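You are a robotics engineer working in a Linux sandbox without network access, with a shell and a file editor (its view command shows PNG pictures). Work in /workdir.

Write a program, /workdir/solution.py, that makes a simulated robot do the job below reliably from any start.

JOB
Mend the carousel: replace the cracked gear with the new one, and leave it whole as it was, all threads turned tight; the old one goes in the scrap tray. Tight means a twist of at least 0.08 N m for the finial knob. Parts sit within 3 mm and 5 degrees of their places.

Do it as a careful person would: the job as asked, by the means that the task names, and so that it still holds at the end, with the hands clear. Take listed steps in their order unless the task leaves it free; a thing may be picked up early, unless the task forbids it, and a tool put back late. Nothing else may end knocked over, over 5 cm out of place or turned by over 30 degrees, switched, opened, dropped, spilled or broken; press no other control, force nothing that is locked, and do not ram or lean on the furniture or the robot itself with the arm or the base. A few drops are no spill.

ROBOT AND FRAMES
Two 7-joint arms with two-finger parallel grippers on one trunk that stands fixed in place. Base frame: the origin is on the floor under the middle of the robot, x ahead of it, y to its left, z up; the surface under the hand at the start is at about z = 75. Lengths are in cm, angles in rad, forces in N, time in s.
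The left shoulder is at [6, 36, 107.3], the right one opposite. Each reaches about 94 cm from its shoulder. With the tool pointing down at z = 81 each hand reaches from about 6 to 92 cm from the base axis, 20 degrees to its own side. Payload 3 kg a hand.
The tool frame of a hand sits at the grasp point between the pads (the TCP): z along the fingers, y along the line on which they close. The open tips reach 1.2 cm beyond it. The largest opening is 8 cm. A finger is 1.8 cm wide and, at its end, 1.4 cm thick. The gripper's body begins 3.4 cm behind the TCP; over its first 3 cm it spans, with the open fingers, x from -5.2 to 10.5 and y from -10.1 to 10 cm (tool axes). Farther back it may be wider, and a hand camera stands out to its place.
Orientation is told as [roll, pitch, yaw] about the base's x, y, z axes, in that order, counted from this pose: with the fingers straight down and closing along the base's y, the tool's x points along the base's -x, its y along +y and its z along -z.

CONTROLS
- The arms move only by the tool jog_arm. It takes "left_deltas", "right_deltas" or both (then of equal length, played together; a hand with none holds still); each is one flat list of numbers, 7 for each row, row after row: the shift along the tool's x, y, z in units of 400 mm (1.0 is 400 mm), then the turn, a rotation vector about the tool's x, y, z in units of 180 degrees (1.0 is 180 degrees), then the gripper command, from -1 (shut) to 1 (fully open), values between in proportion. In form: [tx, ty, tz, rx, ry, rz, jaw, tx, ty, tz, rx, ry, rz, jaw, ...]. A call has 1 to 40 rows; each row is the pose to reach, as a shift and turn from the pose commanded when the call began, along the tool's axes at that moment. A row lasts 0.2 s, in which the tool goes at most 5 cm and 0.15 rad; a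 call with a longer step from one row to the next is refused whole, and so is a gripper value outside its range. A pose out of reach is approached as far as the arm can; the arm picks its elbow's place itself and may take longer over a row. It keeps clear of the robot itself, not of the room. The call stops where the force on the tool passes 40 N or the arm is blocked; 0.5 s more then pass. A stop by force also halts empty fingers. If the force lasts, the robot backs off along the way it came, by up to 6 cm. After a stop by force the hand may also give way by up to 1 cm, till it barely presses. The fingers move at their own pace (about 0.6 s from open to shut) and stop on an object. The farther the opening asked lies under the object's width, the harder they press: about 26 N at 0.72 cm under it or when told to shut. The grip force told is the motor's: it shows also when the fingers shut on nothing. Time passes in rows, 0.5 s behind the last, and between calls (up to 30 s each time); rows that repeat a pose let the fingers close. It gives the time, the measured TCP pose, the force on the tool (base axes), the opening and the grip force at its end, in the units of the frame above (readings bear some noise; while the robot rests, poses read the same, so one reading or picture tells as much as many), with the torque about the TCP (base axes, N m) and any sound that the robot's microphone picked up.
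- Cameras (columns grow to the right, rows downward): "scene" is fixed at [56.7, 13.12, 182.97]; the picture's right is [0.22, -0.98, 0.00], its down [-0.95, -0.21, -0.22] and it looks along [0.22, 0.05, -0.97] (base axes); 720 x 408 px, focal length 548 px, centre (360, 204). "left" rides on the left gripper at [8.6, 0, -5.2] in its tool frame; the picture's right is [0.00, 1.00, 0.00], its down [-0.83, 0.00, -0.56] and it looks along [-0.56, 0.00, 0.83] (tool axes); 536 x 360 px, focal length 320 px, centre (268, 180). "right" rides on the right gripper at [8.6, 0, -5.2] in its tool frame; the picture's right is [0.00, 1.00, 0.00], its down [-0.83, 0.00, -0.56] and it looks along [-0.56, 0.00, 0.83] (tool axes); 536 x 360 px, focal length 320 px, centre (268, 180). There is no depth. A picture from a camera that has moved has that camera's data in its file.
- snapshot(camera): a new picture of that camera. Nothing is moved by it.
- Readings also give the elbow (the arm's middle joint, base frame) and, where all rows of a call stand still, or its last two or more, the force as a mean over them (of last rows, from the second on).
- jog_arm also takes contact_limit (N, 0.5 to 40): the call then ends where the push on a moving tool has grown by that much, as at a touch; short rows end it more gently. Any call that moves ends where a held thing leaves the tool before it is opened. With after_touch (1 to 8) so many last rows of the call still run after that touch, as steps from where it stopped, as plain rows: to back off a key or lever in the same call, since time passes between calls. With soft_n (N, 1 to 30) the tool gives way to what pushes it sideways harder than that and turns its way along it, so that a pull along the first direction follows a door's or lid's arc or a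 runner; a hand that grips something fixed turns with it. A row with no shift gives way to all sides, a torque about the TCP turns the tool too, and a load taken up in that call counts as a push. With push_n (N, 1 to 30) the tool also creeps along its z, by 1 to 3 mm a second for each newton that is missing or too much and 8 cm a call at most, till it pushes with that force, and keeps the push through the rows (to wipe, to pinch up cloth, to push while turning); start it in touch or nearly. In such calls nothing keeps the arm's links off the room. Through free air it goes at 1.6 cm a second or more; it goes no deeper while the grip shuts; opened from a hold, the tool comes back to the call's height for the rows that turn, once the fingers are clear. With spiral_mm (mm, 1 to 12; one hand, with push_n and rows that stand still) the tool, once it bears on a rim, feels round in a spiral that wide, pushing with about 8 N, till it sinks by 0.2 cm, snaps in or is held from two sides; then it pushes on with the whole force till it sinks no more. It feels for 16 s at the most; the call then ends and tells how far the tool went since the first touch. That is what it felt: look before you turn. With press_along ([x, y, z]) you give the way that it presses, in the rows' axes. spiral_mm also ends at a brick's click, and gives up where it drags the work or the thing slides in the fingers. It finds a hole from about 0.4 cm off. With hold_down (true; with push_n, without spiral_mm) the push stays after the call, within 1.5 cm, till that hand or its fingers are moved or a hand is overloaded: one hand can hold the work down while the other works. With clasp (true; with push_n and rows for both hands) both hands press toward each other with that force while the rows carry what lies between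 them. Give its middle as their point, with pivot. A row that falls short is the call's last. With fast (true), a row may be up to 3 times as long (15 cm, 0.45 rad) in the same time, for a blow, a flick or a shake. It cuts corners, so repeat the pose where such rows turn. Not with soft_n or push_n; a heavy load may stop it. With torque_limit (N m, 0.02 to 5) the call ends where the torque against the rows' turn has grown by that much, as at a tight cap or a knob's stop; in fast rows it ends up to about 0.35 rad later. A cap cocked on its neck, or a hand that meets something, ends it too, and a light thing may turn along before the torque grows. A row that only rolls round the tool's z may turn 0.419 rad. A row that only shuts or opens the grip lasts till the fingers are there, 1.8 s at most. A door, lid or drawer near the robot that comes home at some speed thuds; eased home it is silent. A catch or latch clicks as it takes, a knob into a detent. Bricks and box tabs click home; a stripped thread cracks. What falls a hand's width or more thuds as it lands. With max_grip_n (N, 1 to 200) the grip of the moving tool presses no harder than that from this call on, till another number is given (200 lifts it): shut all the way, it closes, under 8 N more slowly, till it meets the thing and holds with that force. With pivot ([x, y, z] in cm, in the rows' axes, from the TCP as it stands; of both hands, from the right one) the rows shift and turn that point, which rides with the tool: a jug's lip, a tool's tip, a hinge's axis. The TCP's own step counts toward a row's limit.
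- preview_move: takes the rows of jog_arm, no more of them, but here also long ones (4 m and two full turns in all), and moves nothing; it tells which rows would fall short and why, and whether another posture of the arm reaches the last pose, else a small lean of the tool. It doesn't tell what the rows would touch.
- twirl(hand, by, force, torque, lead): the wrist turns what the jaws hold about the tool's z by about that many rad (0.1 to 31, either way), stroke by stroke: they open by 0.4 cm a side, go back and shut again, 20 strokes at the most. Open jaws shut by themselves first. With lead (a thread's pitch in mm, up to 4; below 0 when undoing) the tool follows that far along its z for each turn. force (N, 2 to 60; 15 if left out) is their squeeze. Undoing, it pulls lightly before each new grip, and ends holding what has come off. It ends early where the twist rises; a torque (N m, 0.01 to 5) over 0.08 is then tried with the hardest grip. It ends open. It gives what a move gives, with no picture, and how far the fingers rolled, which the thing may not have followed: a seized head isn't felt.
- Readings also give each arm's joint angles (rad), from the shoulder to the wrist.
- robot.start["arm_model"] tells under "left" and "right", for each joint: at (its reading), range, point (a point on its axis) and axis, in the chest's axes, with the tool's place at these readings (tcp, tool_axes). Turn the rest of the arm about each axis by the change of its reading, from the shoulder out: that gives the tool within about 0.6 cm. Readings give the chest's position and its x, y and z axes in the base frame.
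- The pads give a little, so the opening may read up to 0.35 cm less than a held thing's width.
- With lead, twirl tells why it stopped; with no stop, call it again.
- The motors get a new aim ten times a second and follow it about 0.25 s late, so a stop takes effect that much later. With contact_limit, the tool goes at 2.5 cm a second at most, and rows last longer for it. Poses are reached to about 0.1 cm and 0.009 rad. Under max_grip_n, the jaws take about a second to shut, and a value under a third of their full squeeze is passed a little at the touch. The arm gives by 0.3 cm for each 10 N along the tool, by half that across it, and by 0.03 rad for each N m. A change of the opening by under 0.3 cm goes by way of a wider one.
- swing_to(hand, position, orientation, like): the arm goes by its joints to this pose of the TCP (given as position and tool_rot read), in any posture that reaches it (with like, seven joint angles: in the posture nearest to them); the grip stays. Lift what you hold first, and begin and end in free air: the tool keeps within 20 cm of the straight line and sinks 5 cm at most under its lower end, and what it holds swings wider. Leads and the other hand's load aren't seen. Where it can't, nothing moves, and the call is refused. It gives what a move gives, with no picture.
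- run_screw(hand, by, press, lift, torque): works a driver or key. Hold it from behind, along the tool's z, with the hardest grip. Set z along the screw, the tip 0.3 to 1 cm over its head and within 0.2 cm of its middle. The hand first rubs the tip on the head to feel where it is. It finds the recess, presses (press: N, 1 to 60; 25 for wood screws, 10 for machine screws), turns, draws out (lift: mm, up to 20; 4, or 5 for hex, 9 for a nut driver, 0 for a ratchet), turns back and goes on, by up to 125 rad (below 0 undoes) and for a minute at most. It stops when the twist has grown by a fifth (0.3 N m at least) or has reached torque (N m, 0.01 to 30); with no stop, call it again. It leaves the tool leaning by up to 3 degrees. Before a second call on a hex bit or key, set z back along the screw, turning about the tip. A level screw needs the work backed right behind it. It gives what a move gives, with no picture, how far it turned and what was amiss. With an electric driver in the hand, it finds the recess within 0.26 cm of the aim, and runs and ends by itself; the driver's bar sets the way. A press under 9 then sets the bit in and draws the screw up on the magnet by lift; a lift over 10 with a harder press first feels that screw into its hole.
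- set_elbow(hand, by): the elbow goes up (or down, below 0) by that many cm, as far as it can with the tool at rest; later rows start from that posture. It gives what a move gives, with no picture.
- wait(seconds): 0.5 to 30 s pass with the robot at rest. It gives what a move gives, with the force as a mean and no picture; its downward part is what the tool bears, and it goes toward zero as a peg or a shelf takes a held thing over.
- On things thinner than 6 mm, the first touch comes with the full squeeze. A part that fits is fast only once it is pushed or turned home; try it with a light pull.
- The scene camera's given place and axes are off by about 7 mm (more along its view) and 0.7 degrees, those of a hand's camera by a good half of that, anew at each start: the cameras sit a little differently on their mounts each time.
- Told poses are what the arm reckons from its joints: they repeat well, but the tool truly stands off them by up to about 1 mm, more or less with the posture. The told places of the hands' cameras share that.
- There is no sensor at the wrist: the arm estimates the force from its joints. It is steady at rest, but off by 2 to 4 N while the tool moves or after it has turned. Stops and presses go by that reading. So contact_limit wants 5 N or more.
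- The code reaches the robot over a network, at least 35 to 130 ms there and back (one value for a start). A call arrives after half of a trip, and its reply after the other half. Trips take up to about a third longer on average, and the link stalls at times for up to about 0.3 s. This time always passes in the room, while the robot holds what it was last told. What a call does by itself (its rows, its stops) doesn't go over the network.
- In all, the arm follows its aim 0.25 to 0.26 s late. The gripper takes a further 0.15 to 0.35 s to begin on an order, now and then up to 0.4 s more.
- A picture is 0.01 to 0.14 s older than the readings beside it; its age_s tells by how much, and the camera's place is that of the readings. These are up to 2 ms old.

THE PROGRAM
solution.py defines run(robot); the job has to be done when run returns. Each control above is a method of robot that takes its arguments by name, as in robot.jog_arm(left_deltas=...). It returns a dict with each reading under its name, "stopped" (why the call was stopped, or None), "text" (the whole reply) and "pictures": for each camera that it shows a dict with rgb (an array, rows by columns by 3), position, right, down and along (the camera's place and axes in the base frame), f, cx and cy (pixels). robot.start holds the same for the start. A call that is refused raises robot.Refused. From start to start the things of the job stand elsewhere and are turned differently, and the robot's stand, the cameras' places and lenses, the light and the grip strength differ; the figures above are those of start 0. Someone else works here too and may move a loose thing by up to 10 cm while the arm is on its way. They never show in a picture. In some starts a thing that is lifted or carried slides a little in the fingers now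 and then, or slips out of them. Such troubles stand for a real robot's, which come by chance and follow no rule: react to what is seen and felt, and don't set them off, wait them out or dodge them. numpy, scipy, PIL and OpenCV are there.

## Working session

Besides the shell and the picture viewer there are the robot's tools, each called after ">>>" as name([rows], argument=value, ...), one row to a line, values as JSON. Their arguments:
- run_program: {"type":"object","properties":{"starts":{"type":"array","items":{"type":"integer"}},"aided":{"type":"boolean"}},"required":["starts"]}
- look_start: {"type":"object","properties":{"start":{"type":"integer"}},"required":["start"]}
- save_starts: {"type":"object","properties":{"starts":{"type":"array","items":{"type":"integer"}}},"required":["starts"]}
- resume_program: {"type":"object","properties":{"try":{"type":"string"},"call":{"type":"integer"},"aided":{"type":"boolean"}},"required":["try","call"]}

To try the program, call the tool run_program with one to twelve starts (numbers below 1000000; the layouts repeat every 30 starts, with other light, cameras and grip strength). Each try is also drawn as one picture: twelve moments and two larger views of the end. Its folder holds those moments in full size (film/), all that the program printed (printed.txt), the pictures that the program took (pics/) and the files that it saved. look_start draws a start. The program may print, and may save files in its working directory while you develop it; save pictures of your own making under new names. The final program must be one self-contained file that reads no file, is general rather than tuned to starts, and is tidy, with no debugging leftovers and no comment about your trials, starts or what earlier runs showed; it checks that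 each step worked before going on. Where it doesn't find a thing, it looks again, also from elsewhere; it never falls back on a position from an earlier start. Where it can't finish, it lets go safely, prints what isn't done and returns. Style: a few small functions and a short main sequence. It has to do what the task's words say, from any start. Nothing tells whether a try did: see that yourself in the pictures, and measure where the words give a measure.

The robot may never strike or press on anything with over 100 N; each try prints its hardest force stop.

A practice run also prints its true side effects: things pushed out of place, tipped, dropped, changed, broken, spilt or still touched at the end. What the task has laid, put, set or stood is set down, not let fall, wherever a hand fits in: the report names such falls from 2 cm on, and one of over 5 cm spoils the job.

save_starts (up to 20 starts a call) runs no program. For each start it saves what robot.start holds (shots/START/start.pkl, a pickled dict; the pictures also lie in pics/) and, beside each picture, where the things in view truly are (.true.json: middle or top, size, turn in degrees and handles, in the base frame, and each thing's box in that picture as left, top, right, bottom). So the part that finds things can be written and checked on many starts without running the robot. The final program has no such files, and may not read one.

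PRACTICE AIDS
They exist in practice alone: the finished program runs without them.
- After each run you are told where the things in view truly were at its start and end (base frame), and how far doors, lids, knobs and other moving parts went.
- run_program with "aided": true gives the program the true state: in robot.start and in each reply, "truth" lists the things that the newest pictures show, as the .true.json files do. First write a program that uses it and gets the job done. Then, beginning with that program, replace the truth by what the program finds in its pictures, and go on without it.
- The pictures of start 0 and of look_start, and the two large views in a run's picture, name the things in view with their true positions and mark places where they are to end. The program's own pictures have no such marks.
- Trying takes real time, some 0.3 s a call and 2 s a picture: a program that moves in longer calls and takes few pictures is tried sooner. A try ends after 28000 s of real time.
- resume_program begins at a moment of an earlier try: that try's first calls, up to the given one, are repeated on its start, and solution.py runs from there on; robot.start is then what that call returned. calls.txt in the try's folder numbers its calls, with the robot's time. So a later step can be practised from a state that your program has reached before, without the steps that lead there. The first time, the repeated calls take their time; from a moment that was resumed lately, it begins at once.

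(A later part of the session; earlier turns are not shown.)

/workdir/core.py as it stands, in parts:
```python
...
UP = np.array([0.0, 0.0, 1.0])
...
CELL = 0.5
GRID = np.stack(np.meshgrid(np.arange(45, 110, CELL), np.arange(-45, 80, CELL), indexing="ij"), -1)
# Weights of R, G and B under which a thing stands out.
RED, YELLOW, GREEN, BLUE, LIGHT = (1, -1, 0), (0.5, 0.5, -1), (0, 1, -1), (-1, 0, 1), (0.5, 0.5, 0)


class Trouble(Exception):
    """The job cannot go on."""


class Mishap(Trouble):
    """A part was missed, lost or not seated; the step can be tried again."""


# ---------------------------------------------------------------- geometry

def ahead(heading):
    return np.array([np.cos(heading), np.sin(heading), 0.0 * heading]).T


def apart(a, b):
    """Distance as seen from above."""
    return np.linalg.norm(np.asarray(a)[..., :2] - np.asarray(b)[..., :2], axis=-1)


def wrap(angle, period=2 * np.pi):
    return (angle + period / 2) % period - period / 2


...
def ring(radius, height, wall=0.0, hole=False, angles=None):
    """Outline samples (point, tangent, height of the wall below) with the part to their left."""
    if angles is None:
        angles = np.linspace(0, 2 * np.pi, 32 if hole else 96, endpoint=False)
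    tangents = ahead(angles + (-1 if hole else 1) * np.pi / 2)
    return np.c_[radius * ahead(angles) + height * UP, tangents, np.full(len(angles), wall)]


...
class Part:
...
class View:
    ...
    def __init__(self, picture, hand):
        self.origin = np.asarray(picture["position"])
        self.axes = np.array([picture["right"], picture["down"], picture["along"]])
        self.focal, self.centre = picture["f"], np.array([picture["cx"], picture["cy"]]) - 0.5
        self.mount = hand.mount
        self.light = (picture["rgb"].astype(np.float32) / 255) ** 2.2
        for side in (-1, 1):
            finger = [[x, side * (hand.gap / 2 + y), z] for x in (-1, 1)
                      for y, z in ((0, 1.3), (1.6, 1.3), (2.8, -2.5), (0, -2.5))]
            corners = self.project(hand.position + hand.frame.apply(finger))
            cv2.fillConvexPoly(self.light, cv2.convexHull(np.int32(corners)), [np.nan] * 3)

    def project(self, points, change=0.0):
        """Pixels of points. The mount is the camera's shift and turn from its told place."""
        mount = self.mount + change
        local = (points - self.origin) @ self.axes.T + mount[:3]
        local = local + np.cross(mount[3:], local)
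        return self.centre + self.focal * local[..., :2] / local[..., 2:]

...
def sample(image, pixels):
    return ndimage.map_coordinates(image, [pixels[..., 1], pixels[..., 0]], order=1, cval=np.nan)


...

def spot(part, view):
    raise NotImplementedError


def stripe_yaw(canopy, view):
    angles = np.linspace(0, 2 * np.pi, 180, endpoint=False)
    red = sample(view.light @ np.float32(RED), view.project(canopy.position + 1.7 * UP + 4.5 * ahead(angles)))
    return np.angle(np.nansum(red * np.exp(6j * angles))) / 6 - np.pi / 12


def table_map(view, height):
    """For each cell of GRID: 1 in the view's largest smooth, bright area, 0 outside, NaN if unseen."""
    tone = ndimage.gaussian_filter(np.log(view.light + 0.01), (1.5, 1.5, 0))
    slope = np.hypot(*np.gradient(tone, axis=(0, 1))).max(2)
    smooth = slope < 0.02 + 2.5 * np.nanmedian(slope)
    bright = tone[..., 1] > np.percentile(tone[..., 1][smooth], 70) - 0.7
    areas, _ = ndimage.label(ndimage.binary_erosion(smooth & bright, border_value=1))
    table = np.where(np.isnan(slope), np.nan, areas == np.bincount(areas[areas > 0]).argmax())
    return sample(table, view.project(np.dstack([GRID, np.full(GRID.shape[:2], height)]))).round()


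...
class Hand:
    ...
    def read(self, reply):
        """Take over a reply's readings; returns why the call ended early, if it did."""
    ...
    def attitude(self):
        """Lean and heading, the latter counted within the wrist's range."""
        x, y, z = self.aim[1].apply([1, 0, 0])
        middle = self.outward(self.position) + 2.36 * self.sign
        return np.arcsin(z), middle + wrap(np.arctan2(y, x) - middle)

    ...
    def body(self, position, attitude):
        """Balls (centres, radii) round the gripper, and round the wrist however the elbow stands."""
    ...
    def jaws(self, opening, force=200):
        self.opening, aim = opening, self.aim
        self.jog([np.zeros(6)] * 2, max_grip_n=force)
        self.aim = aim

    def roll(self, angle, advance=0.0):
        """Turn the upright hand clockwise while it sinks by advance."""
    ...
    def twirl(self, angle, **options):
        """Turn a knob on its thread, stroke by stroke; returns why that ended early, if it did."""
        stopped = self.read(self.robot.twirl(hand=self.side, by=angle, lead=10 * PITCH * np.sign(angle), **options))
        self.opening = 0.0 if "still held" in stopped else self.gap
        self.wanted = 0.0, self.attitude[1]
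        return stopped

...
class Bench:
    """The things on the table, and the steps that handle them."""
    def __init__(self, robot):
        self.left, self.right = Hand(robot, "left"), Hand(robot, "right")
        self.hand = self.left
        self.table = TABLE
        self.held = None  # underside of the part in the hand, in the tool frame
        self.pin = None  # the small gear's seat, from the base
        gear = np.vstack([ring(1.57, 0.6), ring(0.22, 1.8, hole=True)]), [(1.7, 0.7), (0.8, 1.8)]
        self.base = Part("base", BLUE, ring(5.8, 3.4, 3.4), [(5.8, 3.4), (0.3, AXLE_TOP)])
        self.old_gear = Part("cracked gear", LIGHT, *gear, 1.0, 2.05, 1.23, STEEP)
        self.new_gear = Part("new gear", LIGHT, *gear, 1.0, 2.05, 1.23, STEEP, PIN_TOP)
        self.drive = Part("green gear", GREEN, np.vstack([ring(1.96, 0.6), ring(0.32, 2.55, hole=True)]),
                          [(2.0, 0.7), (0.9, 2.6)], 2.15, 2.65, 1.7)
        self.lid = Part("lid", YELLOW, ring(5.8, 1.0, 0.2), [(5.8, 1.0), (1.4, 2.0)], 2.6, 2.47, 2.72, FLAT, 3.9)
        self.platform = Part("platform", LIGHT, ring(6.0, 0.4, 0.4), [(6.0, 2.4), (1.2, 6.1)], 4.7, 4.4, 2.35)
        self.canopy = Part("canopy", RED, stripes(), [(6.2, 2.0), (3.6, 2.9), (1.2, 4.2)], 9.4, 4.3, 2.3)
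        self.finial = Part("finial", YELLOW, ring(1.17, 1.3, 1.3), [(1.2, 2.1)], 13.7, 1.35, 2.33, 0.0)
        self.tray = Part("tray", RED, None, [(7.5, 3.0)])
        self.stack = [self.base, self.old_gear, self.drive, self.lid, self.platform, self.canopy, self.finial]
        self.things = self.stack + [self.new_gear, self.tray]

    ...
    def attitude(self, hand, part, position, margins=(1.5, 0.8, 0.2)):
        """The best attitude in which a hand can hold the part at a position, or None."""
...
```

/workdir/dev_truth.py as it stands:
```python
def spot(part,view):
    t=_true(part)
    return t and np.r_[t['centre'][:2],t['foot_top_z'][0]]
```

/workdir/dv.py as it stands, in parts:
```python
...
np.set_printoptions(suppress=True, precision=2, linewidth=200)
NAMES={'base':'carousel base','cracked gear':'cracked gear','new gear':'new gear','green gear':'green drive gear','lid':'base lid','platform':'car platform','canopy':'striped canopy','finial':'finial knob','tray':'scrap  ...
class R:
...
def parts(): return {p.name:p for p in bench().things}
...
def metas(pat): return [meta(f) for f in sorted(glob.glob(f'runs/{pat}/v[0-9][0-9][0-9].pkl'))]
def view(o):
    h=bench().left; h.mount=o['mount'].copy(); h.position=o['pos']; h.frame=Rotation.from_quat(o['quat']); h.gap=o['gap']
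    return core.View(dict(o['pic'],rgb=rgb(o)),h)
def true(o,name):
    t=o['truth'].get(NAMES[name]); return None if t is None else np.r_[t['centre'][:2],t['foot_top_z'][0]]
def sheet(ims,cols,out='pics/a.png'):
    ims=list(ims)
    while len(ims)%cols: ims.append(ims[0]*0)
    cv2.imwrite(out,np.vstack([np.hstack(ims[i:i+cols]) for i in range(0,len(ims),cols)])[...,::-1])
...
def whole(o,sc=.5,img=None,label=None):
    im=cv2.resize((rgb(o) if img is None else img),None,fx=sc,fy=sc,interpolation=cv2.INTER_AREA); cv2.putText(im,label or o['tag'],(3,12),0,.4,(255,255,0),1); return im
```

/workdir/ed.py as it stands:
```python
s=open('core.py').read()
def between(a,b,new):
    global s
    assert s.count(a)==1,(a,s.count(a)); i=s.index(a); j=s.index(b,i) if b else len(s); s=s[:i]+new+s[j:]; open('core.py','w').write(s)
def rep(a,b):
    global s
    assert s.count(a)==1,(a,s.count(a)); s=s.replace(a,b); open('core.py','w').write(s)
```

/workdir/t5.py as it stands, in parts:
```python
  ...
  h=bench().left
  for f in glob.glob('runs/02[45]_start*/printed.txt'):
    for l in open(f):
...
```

```bash
cd /workdir; cat > t9.py <<'E'
from dv import *
for d in sorted(glob.glob('runs/'+sys.argv[1])):
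    print('==',d, ' '.join(l.strip() for l in open(d+'/printed.txt') if re.match('HOME|Trying|The car|Trace',l)).replace('HOME ',''))
    out=[];last=None
    for o in metas(d[5:]):
        b=o['truth'].get('carousel base'); f=o['truth'].get('finial knob')
        if b and ('screw' in o['who'] or last is None or abs(wrap(b['yaw']-last[0],360))>3 or apart(b['centre'],last[1])>.25):
            last=b['yaw'],b['centre']; out.append(f"#{o['n']} {o['who'].split('<')[1]} b{b['centre'][:2]}{b['yaw']:.0f}"+(f" f{wrap(f['yaw']-b['yaw'],360):.0f} z{f['foot_top_z'][0]}" if f and 'screw' in o['who'] else ''))
    print(' | '.join(out))
E
python t9.py '026_*'; grep -h "twirl<" runs/026_*/printed.txt | sed 's/.*STOP//'; grep -c "l put_on<" runs/026_*/printed.txt; grep -h "out of reach\|heard" runs/026_*/printed.txt | tr -s ' ' | cut -c1-300
```

```text
== runs/026_start12 new gear 0.0 green gear -0.06 lid -0.05 platform 0.07 canopy 0.03 The carousel is mended.
#5 look b[80.9, 28.7]-67 | #86 unscrew b[80.9, 28.6]-62 f155 z89.3 | #210 press_home b[80.9, 28.3]-62 | #355 screw b[81.0, 28.3]-62 f-138 z89.3 | #392 screw b[81.1, 28.1]-69 f-166 z88.8 | #395 screw b[81.1, 28.2]-65 f-22 z88.7
== runs/026_start14 new gear 0.02 green gear -0.02 lid 0.03 platform 0.05 canopy 0.05 The carousel is mended.
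#5 look b[74.8, 20.9]-48 | #84 unscrew b[74.7, 21.0]-45 f159 z89.3 | #346 screw b[74.6, 21.2]-45 f-138 z89.3 | #383 screw b[74.7, 21.3]-46 f178 z88.8 | #386 screw b[74.7, 21.3]-54 f-25 z88.7
== runs/026_start19 new gear 0.01 green gear 0.07 lid 0.06 platform 0.06 canopy 0.05 The carousel is mended.
#5 look b[79.5, 7.9]-109 | #86 unscrew b[79.3, 7.8]-104 f154 z89.3 | #386 screw b[79.1, 7.8]-105 f-151 z89.3 | #423 screw b[79.1, 7.7]-105 f161 z88.8 | #426 screw b[79.1, 7.7]-108 f-34 z88.7
== runs/026_start2 Trying again: the fingers are empty. new gear -0.04 green gear -0.07 lid -0.11 platform -0.1 canopy -0.05 The carousel is mended.
#5 look b[69.0, 5.4]-135 | #84 unscrew b[68.9, 5.3]-127 f145 z89.3 | #340 press_home b[69.0, 5.0]-126 | #363 screw b[69.0, 5.0]-126 f-155 z89.3 | #400 screw b[69.0, 5.0]-127 f161 z88.8 | #403 screw b[69.1, 5.0]-128 f-40 z88.7
== runs/026_start23 new gear -0.02 green gear -0.01 lid 0.04 platform -0.01 canopy -0.01 The carousel is mended.
#5 look b[80.1, 19.9]180 | #98 unscrew b[80.1, 19.9]-179 f160 z89.3 | #193 look b[80.2, 19.6]-178 | #369 screw b[80.3, 19.5]-178 f-139 z89.3 | #406 screw b[80.3, 19.5]-178 f178 z88.8 | #409 screw b[80.4, 19.5]167 f-24 z88.7
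== runs/026_start3 new gear -0.04 green gear 0.01 lid 0.03 platform -0.02 canopy 0.06 The carousel is mended.
#5 look b[78.9, 9.5]-71 | #86 unscrew b[79.0, 9.4]-57 f152 z89.3 | #159 look b[79.2, 9.2]-57 | #365 screw b[79.3, 9.0]-56 f-145 z89.3 | #402 screw b[79.3, 9.0]-72 f-180 z88.8 | #405 screw b[79.3, 9.2]-119 f-33 z88.7
 it has come off its thread and is still held ['fingers rolled: -5.411', 'strokes: 2']
 the twist at the wrist rose to the torque asked for ['fingers rolled: 3.613', 'strokes: 3']
 it has come off its thread and is still held ['fingers rolled: -5.411', 'strokes: 2']
 the twist at the wrist rose to the torque asked for ['fingers rolled: 3.299', 'strokes: 3']
 it has come off its thread and is still held ['fingers rolled: -5.236', 'strokes: 2']
 the twist at the wrist rose to the torque asked for ['fingers rolled: 3.211', 'strokes: 3']
 it has come off its thread and is still held ['fingers rolled: -5.411', 'strokes: 2']
 the twist at the wrist rose to the torque asked for ['fingers rolled: 3.281', 'strokes: 3']
 it has come off its thread and is still held ['fingers rolled: -5.411', 'strokes: 2']
 the twist at the wrist rose to the torque asked for ['fingers rolled: 3.735', 'strokes: 3']
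 it has come off its thread and is still held ['fingers rolled: -5.411', 'strokes: 2']
 the twist at the wrist rose to the torque asked for ['fingers rolled: 4.468', 'strokes: 3']
runs/026_start12/printed.txt:0
runs/026_start14/printed.txt:0
runs/026_start19/printed.txt:0
runs/026_start2/printed.txt:1
runs/026_start23/printed.txt:2
runs/026_start3/printed.txt:2
#33 t49.3 l move<travel<look<locate p[78.92 27.69 93.49] F[ 0.9 -1.4 -2.5] gap 7.99 g0.0 q[ 0.1 1.2 -0. 0.5 -0. 1.8 -0.1] ['left hand out of reach, approached as far as the arm can: row 15 (row 15: the arm is stretched; short by 0.1 cm and 0.105 rad)']
#34 t50.3 l move<level<travel<look p[78.74 27.69 93.82] F[-0.4 -1.6 -2.3] gap 7.99 g0.1 q[ 0.1 1.2 -0. 0.4 -0. 1.8 -0.2] ['left hand out of reach, approached as far as the arm can: row 2 (row 2: the arm is stretched; short by 0.5 cm and 0.07 rad)']
#33 t50.3 l move<travel<look<locate p[77.7 7.8 93.47] F[0.1 1.1 1.1] gap 8.01 g0.0 q[0.3 1.2 0. 0.4 0.1 1.6 0.6] ['left hand out of reach, approached as far as the arm can: row 10 (row 10: the arm is stretched; short by 0.2 cm and 0.157 rad)']
#34 t51.3 l move<level<travel<look p[77.6 7.89 93.53] F[0. 0.2 1.3] gap 8.01 g0.0 q[0.3 1.2 0.1 0.5 0. 1.6 0.6] ['left hand out of reach, approached as far as the arm can: row 2 (row 2: the arm is stretched; short by 0.5 cm and 0.105 rad)']
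#33 t50.3 l move<travel<look<locate p[78.05 19.18 93.45] F[ 0.8 -1.8 -0.2] gap 8.0 g0.0 q[ 0.2 1.1 0.1 0.6 -0. 1.7 0. ] ['left hand out of reach, approached as far as the arm can: row 14 (row 14: the arm is stretched; short by 0.1 cm and 0.105 rad)']
#34 t51.6 l move<level<travel<look p[77.8 19.21 93.86] F[ 1.4 -0.9 -1.5] gap 8.0 g0.0 q[ 0.2 1.2 0.1 0.4 -0.1 1.8 -0. ] ['left hand out of reach, approached as far as the arm can: row 2 (row 2: the arm is stretched; short by 0.5 cm and 0.07 rad)']
#33 t47.7 l move<travel<look<locate p[76.94 9.24 93.45] F[-1.3 -0.5 -1.5] gap 8.0 g0.1 q[0.3 1.2 0. 0.5 0. 1.6 0.4] ['left hand out of reach, approached as far as the arm can: row 11 (row 11: the arm is stretched; short by 0.2 cm and 0.07 rad)']
#34 t48.7 l move<level<travel<look p[76.86 9.23 93.57] F[-1.7 -1.2 -0.3] gap 8.0 g0.0 q[0.3 1.2 0. 0.4 0. 1.7 0.3] ['left hand out of reach, approached as far as the arm can: row 2 (row 2: the arm is stretched; short by 0.6 cm and 0.105 rad)']
```

```bash
cd /workdir && sed -n '360,406p' runs/026_start3/calls.txt | cut -c1-100 | sed -n '1,8p;36,47p'; grep -E "^#(36[2-9]|37[0-1]|39[4-9]|40[0-5]) " runs/026_start3/printed.txt | tr -s ' ' | cut -c1-200; grep -B3 -A8 "left the tool" runs/026_start2/printed.txt | tr -s ' ' | cut -c1-220
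```

```text
360 638.9 s jog_arm
361 639.9 s jog_arm
362 640.9 s jog_arm
363 644.1 s jog_arm
364 645.2 s wait
365 645.3 s snapshot
366 646.2 s jog_arm
367 647.0 s jog_arm
395 709.9 s jog_arm
396 712.1 s jog_arm
397 712.8 s jog_arm
398 716.0 s jog_arm
399 717.4 s jog_arm
400 720.8 s jog_arm
401 721.9 s wait
402 722.0 s snapshot
403 741.6 s twirl
404 742.7 s wait
405 742.8 s snapshot
406 744.0 s jog_arm
#362 t640.9 l move<settle<screw<handle p[79.41 8.83 91.68] F[ 0.9 -1.5 -1.6] gap 2.29 g42.8 q[ 0.3 1. 0.1 1. -0.1 1.2 -2.3] 
#363 t644.1 l move<press<touch<screw p[79.42 8.96 90.77] F[-1.1 4. 1.4] gap 2.29 g42.9 q[ 0.3 1. 0.1 1. -0.1 1.2 -2.3] STOP stopped in row 13 (left hand): the force on the tool changed by as much as w
#365 snap view<screw<handle<refit finial true [79.4, 9.0] foot 89.3 y159 t1 | base true [79.3, 9.0] foot 75.0 y-56 t1
#366 t646.2 l jaws<turn_finial<screw<handle p[79.44 8.98 90.76] F[-1.7 4.4 1.6] gap 2.34 g14.9 q[ 0.3 1. 0.1 1. -0.1 1.2 -2.3] 
#367 t647.0 l roll<turn_finial<screw<handle p[79.45 8.99 90.76] F[-1.9 4.7 3.1] gap 2.34 g14.5 q[ 0.3 1. 0.1 1. -0.1 1.2 -2.3] 
#368 t648.3 l roll<turn_finial<screw<handle p[79.46 8.95 90.74] F[-2. 4.9 1.8] gap 2.34 g15.2 q[ 0.2 1. 0.3 1. -0.2 1.2 -3.3] 
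#369 t649.5 l jaws<turn_finial<screw<handle p[79.44 8.81 90.62] F[0. 1.5 0.9] gap 3.44 g0.0 q[ 0.2 1. 0.3 1. -0.2 1.2 -3.3] 
#370 t652.9 l roll<turn_finial<screw<handle p[79.4 8.82 90.72] F[2.1 3.5 0.6] gap 3.44 g0.1 q[ 0.6 1. -0.5 1. 0.4 1.2 1.6] 
#371 t654.9 l jaws<turn_finial<screw<handle p[79.43 8.87 90.71] F[0.7 5.1 0.3] gap 2.36 g13.2 q[ 0.6 1. -0.5 1. 0.4 1.2 1.6] 
#394 t706.5 l jaws<turn_finial<screw<handle p[79.39 8.81 90.33] F[1.5 2.2 1.8] gap 3.45 g0.1 q[ 0.2 1. 0.3 1. -0.3 1.2 -3.3] 
#395 t709.9 l roll<turn_finial<screw<handle p[79.45 8.84 90.29] F[0.2 1.7 1.3] gap 3.45 g0.0 q[ 0.6 1. -0.5 0.9 0.4 1.2 1.6] 
#396 t712.1 l jaws<turn_finial<screw<handle p[79.42 8.87 90.32] F[-2.3 1.5 1.2] gap 2.35 g12.1 q[ 0.6 1. -0.5 1. 0.4 1.2 1.6] 
#397 t712.8 l roll<turn_finial<screw<handle p[79.4 8.87 90.31] F[-1.8 2.5 3.3] gap 2.35 g11.3 q[ 0.6 1. -0.5 1. 0.4 1.2 1.6] 
#398 t716.0 l roll<turn_finial<screw<handle p[79.45 8.85 90.24] F[-2.4 1.7 5.1] gap 2.35 g12.0 q[ 0.2 1. 0.3 1. -0.3 1.2 -3.4] 
#399 t717.4 l jaws<turn_finial<screw<handle p[79.42 8.87 90.13] F[-0.7 0.7 1.6] gap 3.45 g0.0 q[ 0.2 1. 0.3 1. -0.3 1.2 -3.3] 
#400 t720.8 l roll<turn_finial<screw<handle p[79.47 8.92 90.2 ] F[0.5 3.8 2. ] gap 3.45 g0.0 q[ 0.6 1. -0.5 1. 0.4 1.2 1.6] 
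#402 snap view<screw<handle<refit finial true [79.3, 9.0] foot 88.8 y108 t0 | base true [79.3, 9.0] foot 75.0 y-72 t0
#403 t741.6 l twirl<screw<handle<refit p[79.23 8.91 90.18] F[0. 3.9 3.1] gap 3.75 g0.1 q[ 0.3 1. 0.2 1. -0.1 1.2 -1.8] STOP the twist at the wrist rose to the torque asked for ['fingers rolled: 4.468'
#405 snap view<screw<handle<refit finial true [79.3, 9.2] foot 88.7 y-152 t0 | base true [79.3, 9.2] foot 75.0 y-119 t0
 fit new gear [81.05 4.16 75.01] d [0.04 0.03 0. ] ang [0. 0. 0.] share 0.81 err [-0.05 -0.04]
#190 t352.1 l move<grasp<handle<refit p[80.93 4.2 77.01] F[ 0.8 -0.1 1.4] gap 2.76 g0.0 q[-0. 1.2 0.5 1.2 -0.8 0.3 -3.1] 
#191 t353.5 l jaws<grasp<handle<refit p[80.93 4.21 77.01] F[0.8 0. 1.3] gap 1.25 g28.3 q[-0. 1.2 0.5 1.2 -0.8 0.3 -3.1] 
#192 t355.8 l move<level<carry<put_on p[80.92 4.2 85.05] F[-0.1 -1.1 0.5] gap 0.0 g21.9 q[-0.1 1.1 0.6 1.4 -0.7 0.4 -3.1] STOP stopped in row 8 (left hand): the held thing left the tool 
Trying again: the fingers are empty.
#193 t357.2 l jaws<recover<handle<refit p[80.92 4.21 84.91] F[-0.2 -1. 0.3] gap 2.7 g0.0 q[-0.1 1.1 0.6 1.4 -0.7 0.4 -3.1] 
#194 t358.8 l move<level<rise<look p[80.87 4.24 93.3 ] F[ 0.9 -0.6 0.2] gap 2.7 g0.0 q[-0.1 0.9 0.7 1.4 -0.7 0.5 -3.1] 
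#195 t362.0 l move<travel<look<locate p[77.23 2.66 93.43] F[ 1.3 -1.7 -0.2] gap 8.01 g0.1 q[ 0.5 0.7 0. 1.5 -1. 0.7 -1.5] 
#197 snap view<look<locate<handle new gear true [81.2, 4.2] foot 75.0 y-136 t0 | base true [69.0, 5.1] foot 75.0 y-127 t0
 fit new gear [81.11 4.09 75.01] d [-0.09 -0.11 0. ] ang [0. 0. 0.] share 1.00 err [-0.09 -0.11]
#198 t366.9 l move<travel<grasp<handle p[80.96 4.17 93.43] F[ 0.6 -0.9 0.4] gap 2.76 g0.2 q[-0.1 0.9 0.7 1.4 -0.7 0.5 -3.1] 
#199 t368.9 l move<grasp<handle<refit p[81.04 4.17 80.38] F[ 0.5 -0.4 1. ] gap 2.76 g0.0 q[-0.1 1.2 0.6 1.3 -0.7 0.4 -3.1] 
```

```bash
cd /workdir && cat > dev_exp.py <<'E'
def _st(h,tag):
    o=h.robot.r.snapshot(camera='left'); T={t['name']:t for t in o['truth'] if 'centre' in t}; b=T['carousel base']; f=T['finial knob']
    print('EXP',tag,'base',b['centre'][:2],b['yaw'],'tilt',b['tilt'],'f',round(wrap(f['yaw']-b['yaw'],360)),'hand',h.position)
def _tz(h):
    o=h.robot.r.wait(seconds=0.6); return np.r_[o['left_ft_force'],o['left_ft_torque'][2]*100]
def _nip(h,ang,press,force=200):
    a=_tz(h); h.jaws(0,force); h.roll(0,press); b=_tz(h); h.roll(ang); c=_tz(h); h.jaws(3.4); d=_tz(h); h.roll(0,-press)
    _st(h,f'nip {ang} {press} open{a} held{b} turned{c} opened{d}')
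def _run(robot):
    b=Bench(robot); h=b.hand; h.opening=3.4; h.wanted=0.,h.attitude[1]
    _st(h,'start')
    print('EXP',h.twirl(20,torque=0.05,force=12)); _st(h,'twirl')
    for i in range(5): _nip(h,.25,.2)
    print('EXP',h.twirl(2,torque=0.08,force=30)); _st(h,'twirl')
E
cat core.py dev.py dev_truth.py dev_exp.py > solution.py
```

```text
(no output)
```

>>> resume_program(try="026_start3", call=401, aided=true)

```text
start 3: the program ran to its end; ended at 824 s after 55 calls; force stops 0; side effects: none; picture: runs/027_start3/film.png
truly, at the start (base frame, cm): carousel base middle [78.9, 9.5, 82.2], turned -71.0 degrees; base lid middle [78.9, 9.5, 78.6], turned -71.0 degrees; car platform middle [78.9, 9.5, 82.8], turned -71.0 degrees; striped canopy middle [78.9, 9.5, 86.5], turned -71.0 degrees; new gear middle [84.3, 31.1, 75.9], turned -112.0 degrees; finial knob middle [78.9, 9.5, 89.8], turned -71.0 degrees; scrap tray top [85.7, -20.1, 75.4], turned -55.0 degrees
truly, at the end (base frame, cm): carousel base middle [79.3, 8.8, 82.2], turned -123.0 degrees; base lid middle [79.3, 8.8, 78.6], turned -123.0 degrees; car platform middle [79.2, 8.8, 82.8], turned -125.0 degrees; striped canopy middle [79.2, 8.8, 86.5], turned -121.0 degrees; finial knob middle [79.3, 8.8, 89.8], turned -156.0 degrees; cracked gear middle [85.5, -20.1, 76.3], turned -123.0 degrees; scrap tray top [85.7, -20.1, 75.4], turned -55.0 degrees; leaflet middle [103.0, 25.8, 88.3], turned -100.0 degrees; scrap tray middle [85.7, -20.1, 76.5], turned -55.0 degrees
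```

```bash
cd /workdir && grep -hE "EXP|twirl|Error" runs/027_*/printed.txt | tr -s ' ' | sed 's/ p\[.*STOP//' | cut -c1-250
```

```text
EXP start base [79.3, 9.0] -72.0 tilt 0 f -180 hand [79.47 8.88 90.29]
#1 t759.5 l twirl<_run the twist at the wrist rose to the torque asked for ['fingers rolled: 3.316', 'strokes: 7']
EXP the twist at the wrist rose to the torque asked for
EXP twirl base [79.3, 8.9] -72.0 tilt 0 f -17 hand [79.29 8.86 90.1 ]
EXP nip 0.25 0.2 open[ 0.8 2.8 2.8 24. ] held[-0.5 3.2 6.2 25. ] turned[-1.9 3.4 4.2 29. ] opened[-1.1 3.7 2. 21. ] base [79.3, 8.9] -72.0 tilt 0 f -31 hand [79.28 8.84 90.1 ]
EXP nip 0.25 0.2 open[ 0.1 3.3 1.8 13. ] held[-1.1 3.9 4.7 11. ] turned[-0.6 1.2 4.7 41. ] opened[-0.3 1.4 2.3 33. ] base [79.3, 8.9] -79.0 tilt 0 f -37 hand [79.31 8.81 90.08]
EXP nip 0.25 0.2 open[-1.5 1.9 1.3 29. ] held[-2.2 2.5 4.6 30. ] turned[ 0. 2. 6.3 38. ] opened[ 1.1 0.9 1.8 26. ] base [79.3, 9.0] -92.0 tilt 0 f -37 hand [79.27 8.88 90.05]
EXP nip 0.25 0.2 open[ 1.2 1.2 1.9 26. ] held[-0.1 2. 5. 24. ] turned[-1. 2.3 6.2 28. ] opened[ 0.1 2.1 2.8 25. ] base [79.3, 8.9] -105.0 tilt 0 f -37 hand [79.26 8.79 90.1 ]
EXP nip 0.25 0.2 open[ 0.3 1.2 3. 18. ] held[-0.4 1.9 6.3 15. ] turned[-0.7 -0.3 4.6 19. ] opened[-0.2 1.1 0.9 8. ] base [79.3, 8.8] -118.0 tilt 0 f -37 hand [79.29 8.88 90.06]
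#27 t824.0 l twirl<_run the twist at the wrist rose to the torque asked for ['fingers rolled: 0.017', 'strokes: 2']
EXP the twist at the wrist rose to the torque asked for
EXP twirl base [79.3, 8.8] -123.0 tilt 0 f -33 hand [79.3 8.83 90.05]
```

```bash
cd /workdir && python - <<'E'
s=open('dev_exp.py').read()
s=s[:s.index("    for i in range(5)")]+'''    for f,p in ((12,.15),(12,.15),(12,.15),(18,.2),(18,.2),(26,.3),(26,.3),(200,.5),(200,.5),(200,.8),(200,.8)): _nip(h,.2,p,f)
'''
open('dev_exp.py','w').write(s)
E
cat core.py dev.py dev_truth.py dev_exp.py > solution.py
```

```text
(no output)
```

>>> resume_program(try="026_start3", call=401, aided=true)

```text
start 3: the program ran to its end; ended at 875 s after 113 calls; force stops 0; side effects: none; picture: runs/028_start3/film.png
truly, at the start (base frame, cm): carousel base middle [78.9, 9.5, 82.2], turned -71.0 degrees; base lid middle [78.9, 9.5, 78.6], turned -71.0 degrees; car platform middle [78.9, 9.5, 82.8], turned -71.0 degrees; striped canopy middle [78.9, 9.5, 86.5], turned -71.0 degrees; new gear middle [84.3, 31.1, 75.9], turned -112.0 degrees; finial knob middle [78.9, 9.5, 89.8], turned -71.0 degrees; scrap tray top [85.7, -20.1, 75.4], turned -55.0 degrees
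truly, at the end (base frame, cm): carousel base middle [79.8, 9.0, 82.2], turned -122.0 degrees; base lid middle [79.8, 9.0, 78.6], turned -122.0 degrees; car platform middle [79.8, 9.0, 82.8], turned -124.0 degrees; striped canopy middle [79.8, 9.0, 86.5], turned -120.0 degrees; finial knob middle [79.8, 9.0, 89.8], turned -160.0 degrees; cracked gear middle [85.5, -20.1, 76.3], turned -123.0 degrees; scrap tray top [85.7, -20.1, 75.4], turned -55.0 degrees; leaflet middle [103.0, 25.8, 88.3], turned -100.0 degrees; scrap tray middle [85.7, -20.1, 76.5], turned -55.0 degrees
```

```bash
cd /workdir && grep -hE "EXP|twirl|Error|heard" runs/028_*/printed.txt | tr -s ' ' | sed 's/ p\[.*STOP//' | cut -c1-250
```

```text
EXP start base [79.3, 9.0] -72.0 tilt 0 f -180 hand [79.47 8.88 90.29]
#1 t759.5 l twirl<_run the twist at the wrist rose to the torque asked for ['fingers rolled: 3.316', 'strokes: 7']
EXP the twist at the wrist rose to the torque asked for
EXP twirl base [79.3, 8.9] -72.0 tilt 0 f -17 hand [79.29 8.86 90.1 ]
EXP nip 0.2 0.15 open[ 0.6 2.7 2.7 24. ] held[ 0.5 2.8 5.4 24. ] turned[-0.3 2.1 2.8 30. ] opened[ 1.2 0.6 0.2 31. ] base [79.3, 8.9] -72.0 tilt 0 f -28 hand [79.27 8.83 90.04]
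EXP nip 0.2 0.15 open[ 1.2 0.4 0.7 22. ] held[ 1. 0.5 3.3 22. ] turned[ 0.1 2.2 4. 23. ] opened[-0.7 2.4 1.4 20. ] base [79.3, 8.9] -72.0 tilt 0 f -28 hand [79.26 8.84 90.12]
EXP nip 0.2 0.15 open[ 0.6 2.4 1.4 17. ] held[ 0.3 2.7 4.3 17. ] turned[-1. 2.8 6.1 35. ] opened[ 0.7 2. 1.4 29. ] base [79.3, 8.9] -72.0 tilt 0 f -33 hand [79.24 8.86 90.09]
EXP nip 0.2 0.2 open[ 0.3 2.2 1.4 28. ] held[-0.6 2.7 4.7 31. ] turned[-0.4 1.3 5.3 38. ] opened[ 1.2 2.9 2.5 17. ] base [79.3, 9.0] -72.0 tilt 0 f -38 hand [79.29 8.9 90.11]
EXP nip 0.2 0.2 open[ 1.3 2.9 1.9 14. ] held[-1.3 4.5 5.2 15. ] turned[-3.3 1.3 4.8 10. ] opened[-0.8 2.5 1.6 -1. ] base [79.3, 8.9] -78.0 tilt 0 f -38 hand [79.31 8.85 90.06]
EXP nip 0.2 0.3 open[-1.4 2.1 0.8 3. ] held[-4.1 2.7 5.5 -5. ] turned[-3.5 3.6 6.7 -1. ] opened[0.6 3.2 2.7 2. ] base [79.3, 9.0] -81.0 tilt 0 f -37 hand [79.3 8.87 90.06]
EXP nip 0.2 0.3 open[ 0.6 3. 1.8 -9. ] held[-1.1 3.3 6.2 -5. ] turned[-1.1 3.2 6.7 32. ] opened[ 2.1 3.6 2.1 16. ] base [79.4, 9.0] -88.0 tilt 0 f -38 hand [79.3 8.91 90.07]
EXP nip 0.2 0.5 open[ 1.4 3.1 2.8 12. ] held[-1.3 4.3 10.4 7. ] turned[ 0.9 0.9 9.4 24. ] opened[1.4 1. 1.6 7. ] base [79.4, 8.9] -98.0 tilt 0 f -37 hand [79.26 8.87 90.07]
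EXP nip 0.2 0.5 open[ 1.5 2. 1.4 11. ] held[-0.1 1.8 8.5 -1. ] turned[-1.1 2. 9.1 41. ] opened[ 0.2 1.7 1.5 30. ] base [79.5, 9.0] -106.0 tilt 0 f -37 hand [79.31 8.86 90.07]
EXP nip 0.2 0.8 open[ 0.7 2.1 1.4 33. ] held[-4.6 4.7 13.4 39. ] turned[-0.5 2.1 13.7 28. ] opened[0.5 2.2 2.5 4. ] base [79.6, 8.9] -113.0 tilt 0 f -38 hand [79.3 8.88 90.07]
EXP nip 0.2 0.8 open[ 0.1 2.4 1.7 10. ] held[-6.3 2.4 15. -3. ] turned[-0.3 4.5 14. 35. ] opened[1. 3.4 2.2 3. ] base [79.8, 9.0] -122.0 tilt 0 f -38 hand [79.27 8.86 90.06]
```

```bash
cd /workdir && python - <<'E'
from dv import *
ms=[o for o in metas('026_start3') if 'locate' in o['who']]
print(len(ms))
sheet([whole(o,.56,label=o['tag'][4:]+' '+o['part']) for o in ms[:25]],5)
E
```

```text
24
```

View /workdir/pics/a.png

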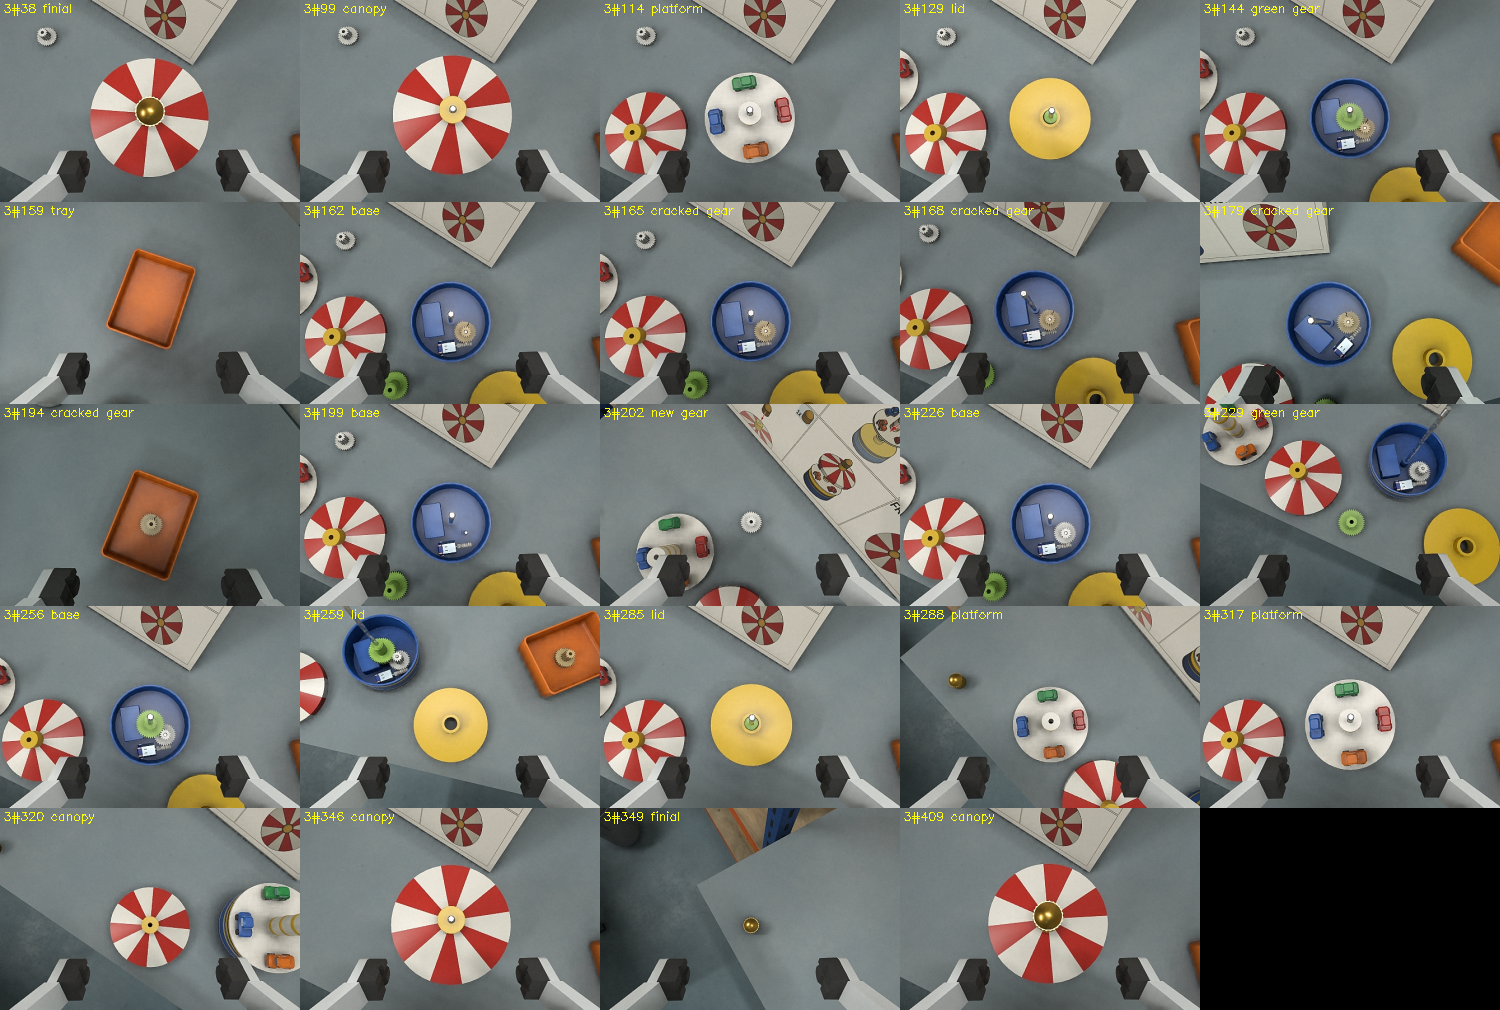

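```bash
cd /workdir && cat > t10.py <<'E'
from dv import *
import collections
S=collections.defaultdict(list)
ang=np.linspace(0,2*np.pi,48,endpoint=False)
SP={'base':(5.0,2.),'cracked gear':(1.05,.6),'new gear':(1.05,.6),'green gear':(1.4,.6),'lid':(4,1),'platform':(2.3,.4),'canopy':(4.5,1.7),'finial':(.75,1.7),'tray':(3.5,.4)}
for o in metas('02[456]_start*'):
    if 'look' not in o['who']: continue
    names=[o['part']] if 'locate' in o['who'] else ['canopy','new gear','tray'] if 'survey' in o['who'] else []
    v=None
    for n in names:
        t=true(o,n)
        if t is None: continue
        v=v or view(o); ref=np.nanmedian(v.light[::4,::4].reshape(-1,3),0)
        px=v.project(t+SP[n][0]*ahead(ang)+SP[n][1]*UP); c=np.array([sample(v.light[...,k],px) for k in range(3)]).T
        c=c[np.isfinite(c).all(1)]
        if len(c)<30: continue
        c=np.log(c/ref+.05); f=np.c_[c[:,1],c[:,0]-c[:,1],c[:,1]-c[:,2]]
        if n=='canopy':
            k=np.argsort(f[:,1]); S['white stripe'].append(np.median(f[k[:len(k)//2]],0)); f=f[k[len(k)//2:]]
        S[n].append(np.median(f,0)); S['ref'].append([np.log(ref[1]),np.log(ref[0]/ref[1]),np.log(ref[1]/ref[2])])
for n,x in S.items():
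    x=np.array(x); print(f'{n:13s}',len(x),*(np.percentile(x[:,k],[0,3,50,97,100]) for k in range(3)))
E
python t10.py | tr -s ' '
```

```text
white stripe 132 [0.89 1.05 1.17 1.9 2.06] [-0.07 -0.03 0.11 0.19 0.28] [-0.33 -0.01 0.1 0.15 0.16]
canopy 132 [-1.75 -1.7 -1.54 -0.77 -0.21] [1.83 2.11 2.41 2.52 2.59] [-0.03 0.15 0.25 0.3 0.32]
ref 530 [-2.44 -2.04 -1.42 -1.05 -0.88] [-0.31 -0.29 -0.08 0.08 0.12] [-0.18 -0.14 0. 0.17 0.52]
new gear 133 [-0.14 0.1 0.97 1.41 1.93] [-0.06 -0.05 0.09 0.17 1.29] [-0.15 -0.01 0.08 0.12 0.22]
tray 75 [-0.66 -0.6 -0.09 0.4 0.54] [0.97 0.99 1.23 1.41 1.45] [0.63 0.75 1.05 1.41 1.44]
finial 26 [-1.61 -1.53 -1.27 -0.96 -0.77] [0.48 0.52 0.59 0.65 0.66] [1.2 1.25 1.36 1.57 1.67]
platform 26 [0.77 0.85 1.06 1.12 1.13] [0.08 0.09 0.13 0.19 0.19] [0.06 0.07 0.09 0.12 0.12]
lid 29 [0.64 0.71 0.92 1.06 1.1 ] [0.1 0.12 0.35 0.51 0.52] [0.87 0.9 1.19 1.56 1.64]
green gear 24 [0.48 0.62 0.84 0.98 1.03] [-0.36 -0.35 -0.27 -0.22 -0.22] [0.9 0.91 0.96 1.24 1.44]
base 39 [-0.97 -0.97 -0.87 -0.68 -0.67] [-0.21 -0.18 -0.11 -0.07 -0.06] [-0.58 -0.58 -0.49 -0.46 -0.45]
cracked gear 46 [0.28 0.39 0.54 0.81 0.85] [0.12 0.22 0.27 0.33 0.37] [0.36 0.36 0.43 0.49 0.5 ]
```

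```bash
cd /workdir && cp core.py core_v2.py && python - <<'E'
from ed import *
between("def spot(part, view):","def stripe_yaw",'''def spot(part, view, others=()):
    """How well each cell of GRID matches a part's colour and size, from 0 to 1."""
    red, green, blue = np.log(view.light / np.nanmedian(view.light, (0, 1)) + 0.05).transpose(2, 0, 1)
    tone, (low, high, cover) = np.dstack([green, red - green, green - blue]), COLOURS[part.name]
    alike = np.float32(np.all((tone > low) & (tone < high), 2))
    for other in others:
        for radius, height in other.solids:
            rim = other.position + ring(radius + 0.3, 0)[:, :3]
            view.cover(alike, np.vstack([rim, rim + height * UP]), 0)
    alike = view.from_above(ndimage.uniform_filter(alike, 3), part.position[2] + part.outline[0, 2])
    distance = np.hypot(*np.mgrid[-20:21, -20:21]) * CELL - part.radius
    disc, around = distance < 0, abs(distance - 0.8) < 0.5
    return cv2.filter2D(np.nan_to_num(alike), -1, disc / disc.sum() - around / around.sum()) / cover


''')
rep('''            corners = self.project(hand.position + hand.frame.apply(finger))
            cv2.fillConvexPoly(self.light, cv2.convexHull(np.int32(corners)), [np.nan] * 3)
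''','''            self.cover(self.light, hand.position + hand.frame.apply(finger), np.nan)

    def cover(self, image, corners, value):
        """Paint over a convex body."""
        cv2.fillConvexPoly(image, cv2.convexHull(np.int32(self.project(corners))), [value] * 3)

    def from_above(self, image, height):
        """An image's values at the cells of GRID at a height; NaN out of sight."""
        return sample(image, self.project(np.dstack([GRID, np.full(GRID.shape[:2], height)])))
''')
rep("return sample(table, view.project(np.dstack([GRID, np.full(GRID.shape[:2], height)]))).round()","return view.from_above(table, height).round()")
rep('''(0.5, 0.5, 0)
''','''(0.5, 0.5, 0)

# Least and most brightness, redness and yellowness against the table, and the share of the thing in that colour.
COLOURS = {
    "base": ((-9, -9, -9), (9, 0.2, -0.25), 0.9),
    "cracked gear": ((0, 0.08, 0.25), (9, 0.6, 0.75), 0.65),
    "new gear": ((0.3, -0.3, -0.3), (9, 0.3, 0.25), 0.65),
    "green gear": ((-9, -9, 0.5), (9, -0.08, 9), 0.85),
    "lid": ((-0.3, -0.05, 0.6), (9, 0.7, 9), 0.95),
    "platform": ((0.3, -0.3, -0.3), (9, 0.35, 0.3), 0.8),
    "canopy": ((-9, 1.5, -9), (9, 9, 0.6), 0.45),
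    "finial": ((-9, 0.25, 0.5), (9, 0.9, 9), 0.8),
    "tray": ((-9, 0.75, 0.55), (9, 9, 9), 0.7),
}
''')
rep('Part("tray", RED, None,','Part("tray", RED, ring(7.5, 3.0),')
rep("local[..., :2] / local[..., 2:]","local[..., :2] / local[..., 2:].clip(0.5)")
E
cat > t11.py <<'E'
from dv import *
import collections,time
S=collections.defaultdict(list); P=parts(); bad=[]
for o in sum((metas(a) for a in sys.argv[1:]),[]):
    if 'look' not in o['who']: continue
    names=[o['part']] if 'locate' in o['who'] else ['canopy','new gear','tray'] if 'survey' in o['who'] and o['n']<16 else []
    v=view(o) if names else None
    for n,p in P.items():
        t=true(o,n); p.position=t if t is not None else o['things'][n][0]
    if 'locate' in o['who']: names+=[n for n in P if n not in o['stack'] and n!=o['part'] and true(o,n) is not None and apart(true(o,n),v.origin)<16]
    for n in names:
        p=P[n]; t=true(o,n)
        if t is None: p.position=np.array([0,0,84.4 if n=='canopy' else 75.])
        oth=[q for q in P.values() if q.position is not None and apart(q.position,p.position)>max(p.radius,q.radius)] if n!='canopy' or o['n']>16 else []
        sc=spot(p,v,oth); near=apart(GRID,p.position)<max(2.5,p.radius); i=np.where(near,sc,-9).argmax()
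        px=v.project(p.position+ring(p.radius,1)[:,:3]); vis=np.isfinite(sample(v.light[...,0],px)).mean()
        kind='survey' if o['n']<16 else 'centre' if n==o['part'] else 'side'
        r=[sc.flat[i] if vis>.9 else np.nan, apart(GRID.reshape(-1,2)[i],p.position) if vis>.9 and sc.flat[i]>.4 else np.nan, sc[~near].max()]
        S[n,kind].append(r)
        if r[0]<.55 or r[2]>.4: bad.append((o['tag'],n,np.round(r,2).tolist(),GRID.reshape(-1,2)[np.where(near,-9,sc).argmax()].tolist()))
for k in sorted(S):
    x=np.array(S[k]); print(*k,len(x),'score',np.nanpercentile(x[:,0],[0,10,50]),'err %.2f'%np.nanmax(x[:,1]),'false',np.percentile(x[:,2],[50,90,100]))
for b in bad[:40]: print(*b)
E
python t11.py '02[456]_start*' 2>&1 | grep -v Warn | tr -s ' '
```

```text
 return _nanquantile_unchecked(
 x=np.array(S[k]); print(*k,len(x),'score',np.nanpercentile(x[:,0],[0,10,50]),'err %.2f'%np.nanmax(x[:,1]),'false',np.percentile(x[:,2],[50,90,100]))
base centre 39 score [0.79 0.82 0.93] err 0.36 false [0.18 0.21 0.24]
canopy centre 32 score [0.74 0.75 0.78] err 0.72 false [0.27 0.33 0.35]
canopy side 26 score [0.68 0.72 0.78] err 1.00 false [0.3 0.37 0.4 ]
canopy survey 96 score [0.52 0.64 0.72] err 2.38 false [0.3 0.38 0.43]
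cracked gear centre 46 score [0.9 1.06 1.14] err 0.42 false [0.02 0.34 0.72]
cracked gear side 2 score [nan nan nan] err nan false [0.06 0.11 0.12]
finial centre 26 score [0.75 0.79 0.86] err 0.40 false [0.08 0.76 0.95]
finial side 84 score [0.94 1.01 1.11] err 0.51 false [0.37 0.5 0.88]
green gear centre 24 score [0.75 0.78 0.84] err 0.54 false [0.1 0.14 0.17]
green gear side 50 score [1.16 1.16 1.17] err 0.50 false [0.12 0.27 0.3 ]
lid centre 29 score [0.92 0.98 1. ] err 0.36 false [0.12 0.14 0.18]
lid side 26 score [1.01 1.01 1.01] err 0.10 false [0.18 0.27 0.29]
new gear centre 24 score [1.18 1.25 1.3 ] err 0.41 false [0.83 0.99 1.09]
new gear side 61 score [0.4 0.75 1.06] err 2.28 false [0.82 0.97 1.04]
new gear survey 96 score [0. 0.08 0.85] err 2.33 false [0.87 1.06 1.16]
platform centre 26 score [0.71 0.91 0.94] err 0.36 false [0.42 0.69 0.8 ]
platform side 11 score [0.8 0.8 0.8] err 0.14 false [0.56 0.67 0.71]
tray centre 13 score [0.97 0.98 1. ] err 0.45 false [0.17 0.18 0.18]
tray side 15 score [0.89 0.93 0.95] err 0.45 false [0.22 0.26 0.3 ]
tray survey 96 score [0.64 1.02 1.04] err 1.43 false [0.18 0.28 1.03]
024_0#5 new gear [1.43, 0.22, 0.96] [101.5, 34.0]
024_0#8 new gear [0.68, 0.32, 1.02] [66.5, 36.5]
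024_0#11 new gear [nan, nan, 0.87] [73.0, 33.5]
024_0#14 new gear [0.42, 0.22, 0.95] [78.0, 6.0]
024_0#222 new gear [1.32, 0.22, 0.61] [87.5, 20.5]
024_1#5 new gear [1.31, 0.51, 1.05] [101.5, 35.5]
024_1#8 new gear [nan, nan, 0.81] [81.0, 34.5]
024_1#11 new gear [nan, nan, 0.83] [83.0, 32.0]
024_1#14 new gear [1.17, 0.1, 0.96] [89.5, 2.0]
024_15#5 new gear [1.24, 0.3, 0.75] [101.0, 67.0]
024_15#5 tray [nan, nan, 0.75] [83.0, 7.5]
024_15#8 new gear [nan, nan, 1.06] [94.0, 33.0]
024_15#11 new gear [nan, nan, 0.79] [88.5, -4.0]
024_15#14 new gear [0.08, nan, 0.78] [90.0, 17.0]
024_15#14 tray [nan, nan, 0.85] [83.0, 7.5]
024_15#125 platform [0.92, 0.36, 0.44] [90.5, 45.0]
024_15#216 new gear [1.3, 0.3, 0.84] [98.0, 30.0]
024_15#216 platform [nan, nan, 0.66] [94.5, 48.5]
024_15#216 finial [1.1, 0.0, 0.74] [94.5, 56.0]
024_15#222 new gear [1.27, 0.3, 0.77] [98.0, 30.0]
024_15#222 platform [nan, nan, 0.66] [95.0, 49.0]
024_15#222 finial [1.16, 0.0, 0.74] [94.5, 56.0]
024_15#247 new gear [1.18, 0.14, 0.88] [98.0, 49.0]
024_15#253 finial [nan, nan, 0.76] [98.5, 51.0]
024_15#261 finial [nan, nan, 0.77] [98.5, 51.0]
024_15#264 platform [nan, nan, 0.71] [97.5, 32.0]
024_15#264 finial [nan, nan, 0.88] [99.5, 48.0]
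024_19#5 new gear [nan, nan, 0.93] [101.0, 31.5]
024_19#8 new gear [1.23, 0.54, 0.93] [100.5, 32.5]
024_19#11 new gear [0.52, 2.3, 0.75] [89.5, 0.0]
024_19#14 new gear [nan, nan, 0.86] [73.0, 3.5]
024_19#108 finial [1.18, 0.42, 0.45] [100.0, 27.0]
024_19#127 platform [0.95, 0.14, 0.4] [95.0, 20.5]
024_19#127 finial [1.19, 0.42, 0.45] [100.0, 27.0]
024_19#146 finial [1.19, 0.42, 0.45] [100.0, 27.0]
024_19#165 finial [1.19, 0.42, 0.47] [100.0, 27.0]
024_19#187 finial [1.17, 0.42, 0.46] [100.0, 27.0]
024_19#190 finial [1.17, 0.42, 0.46] [100.0, 27.0]
024_19#196 cracked gear [1.14, 0.22, 0.4] [96.0, 15.0]
024_19#218 new gear [1.3, 0.2, 0.89] [98.5, 12.0]
```

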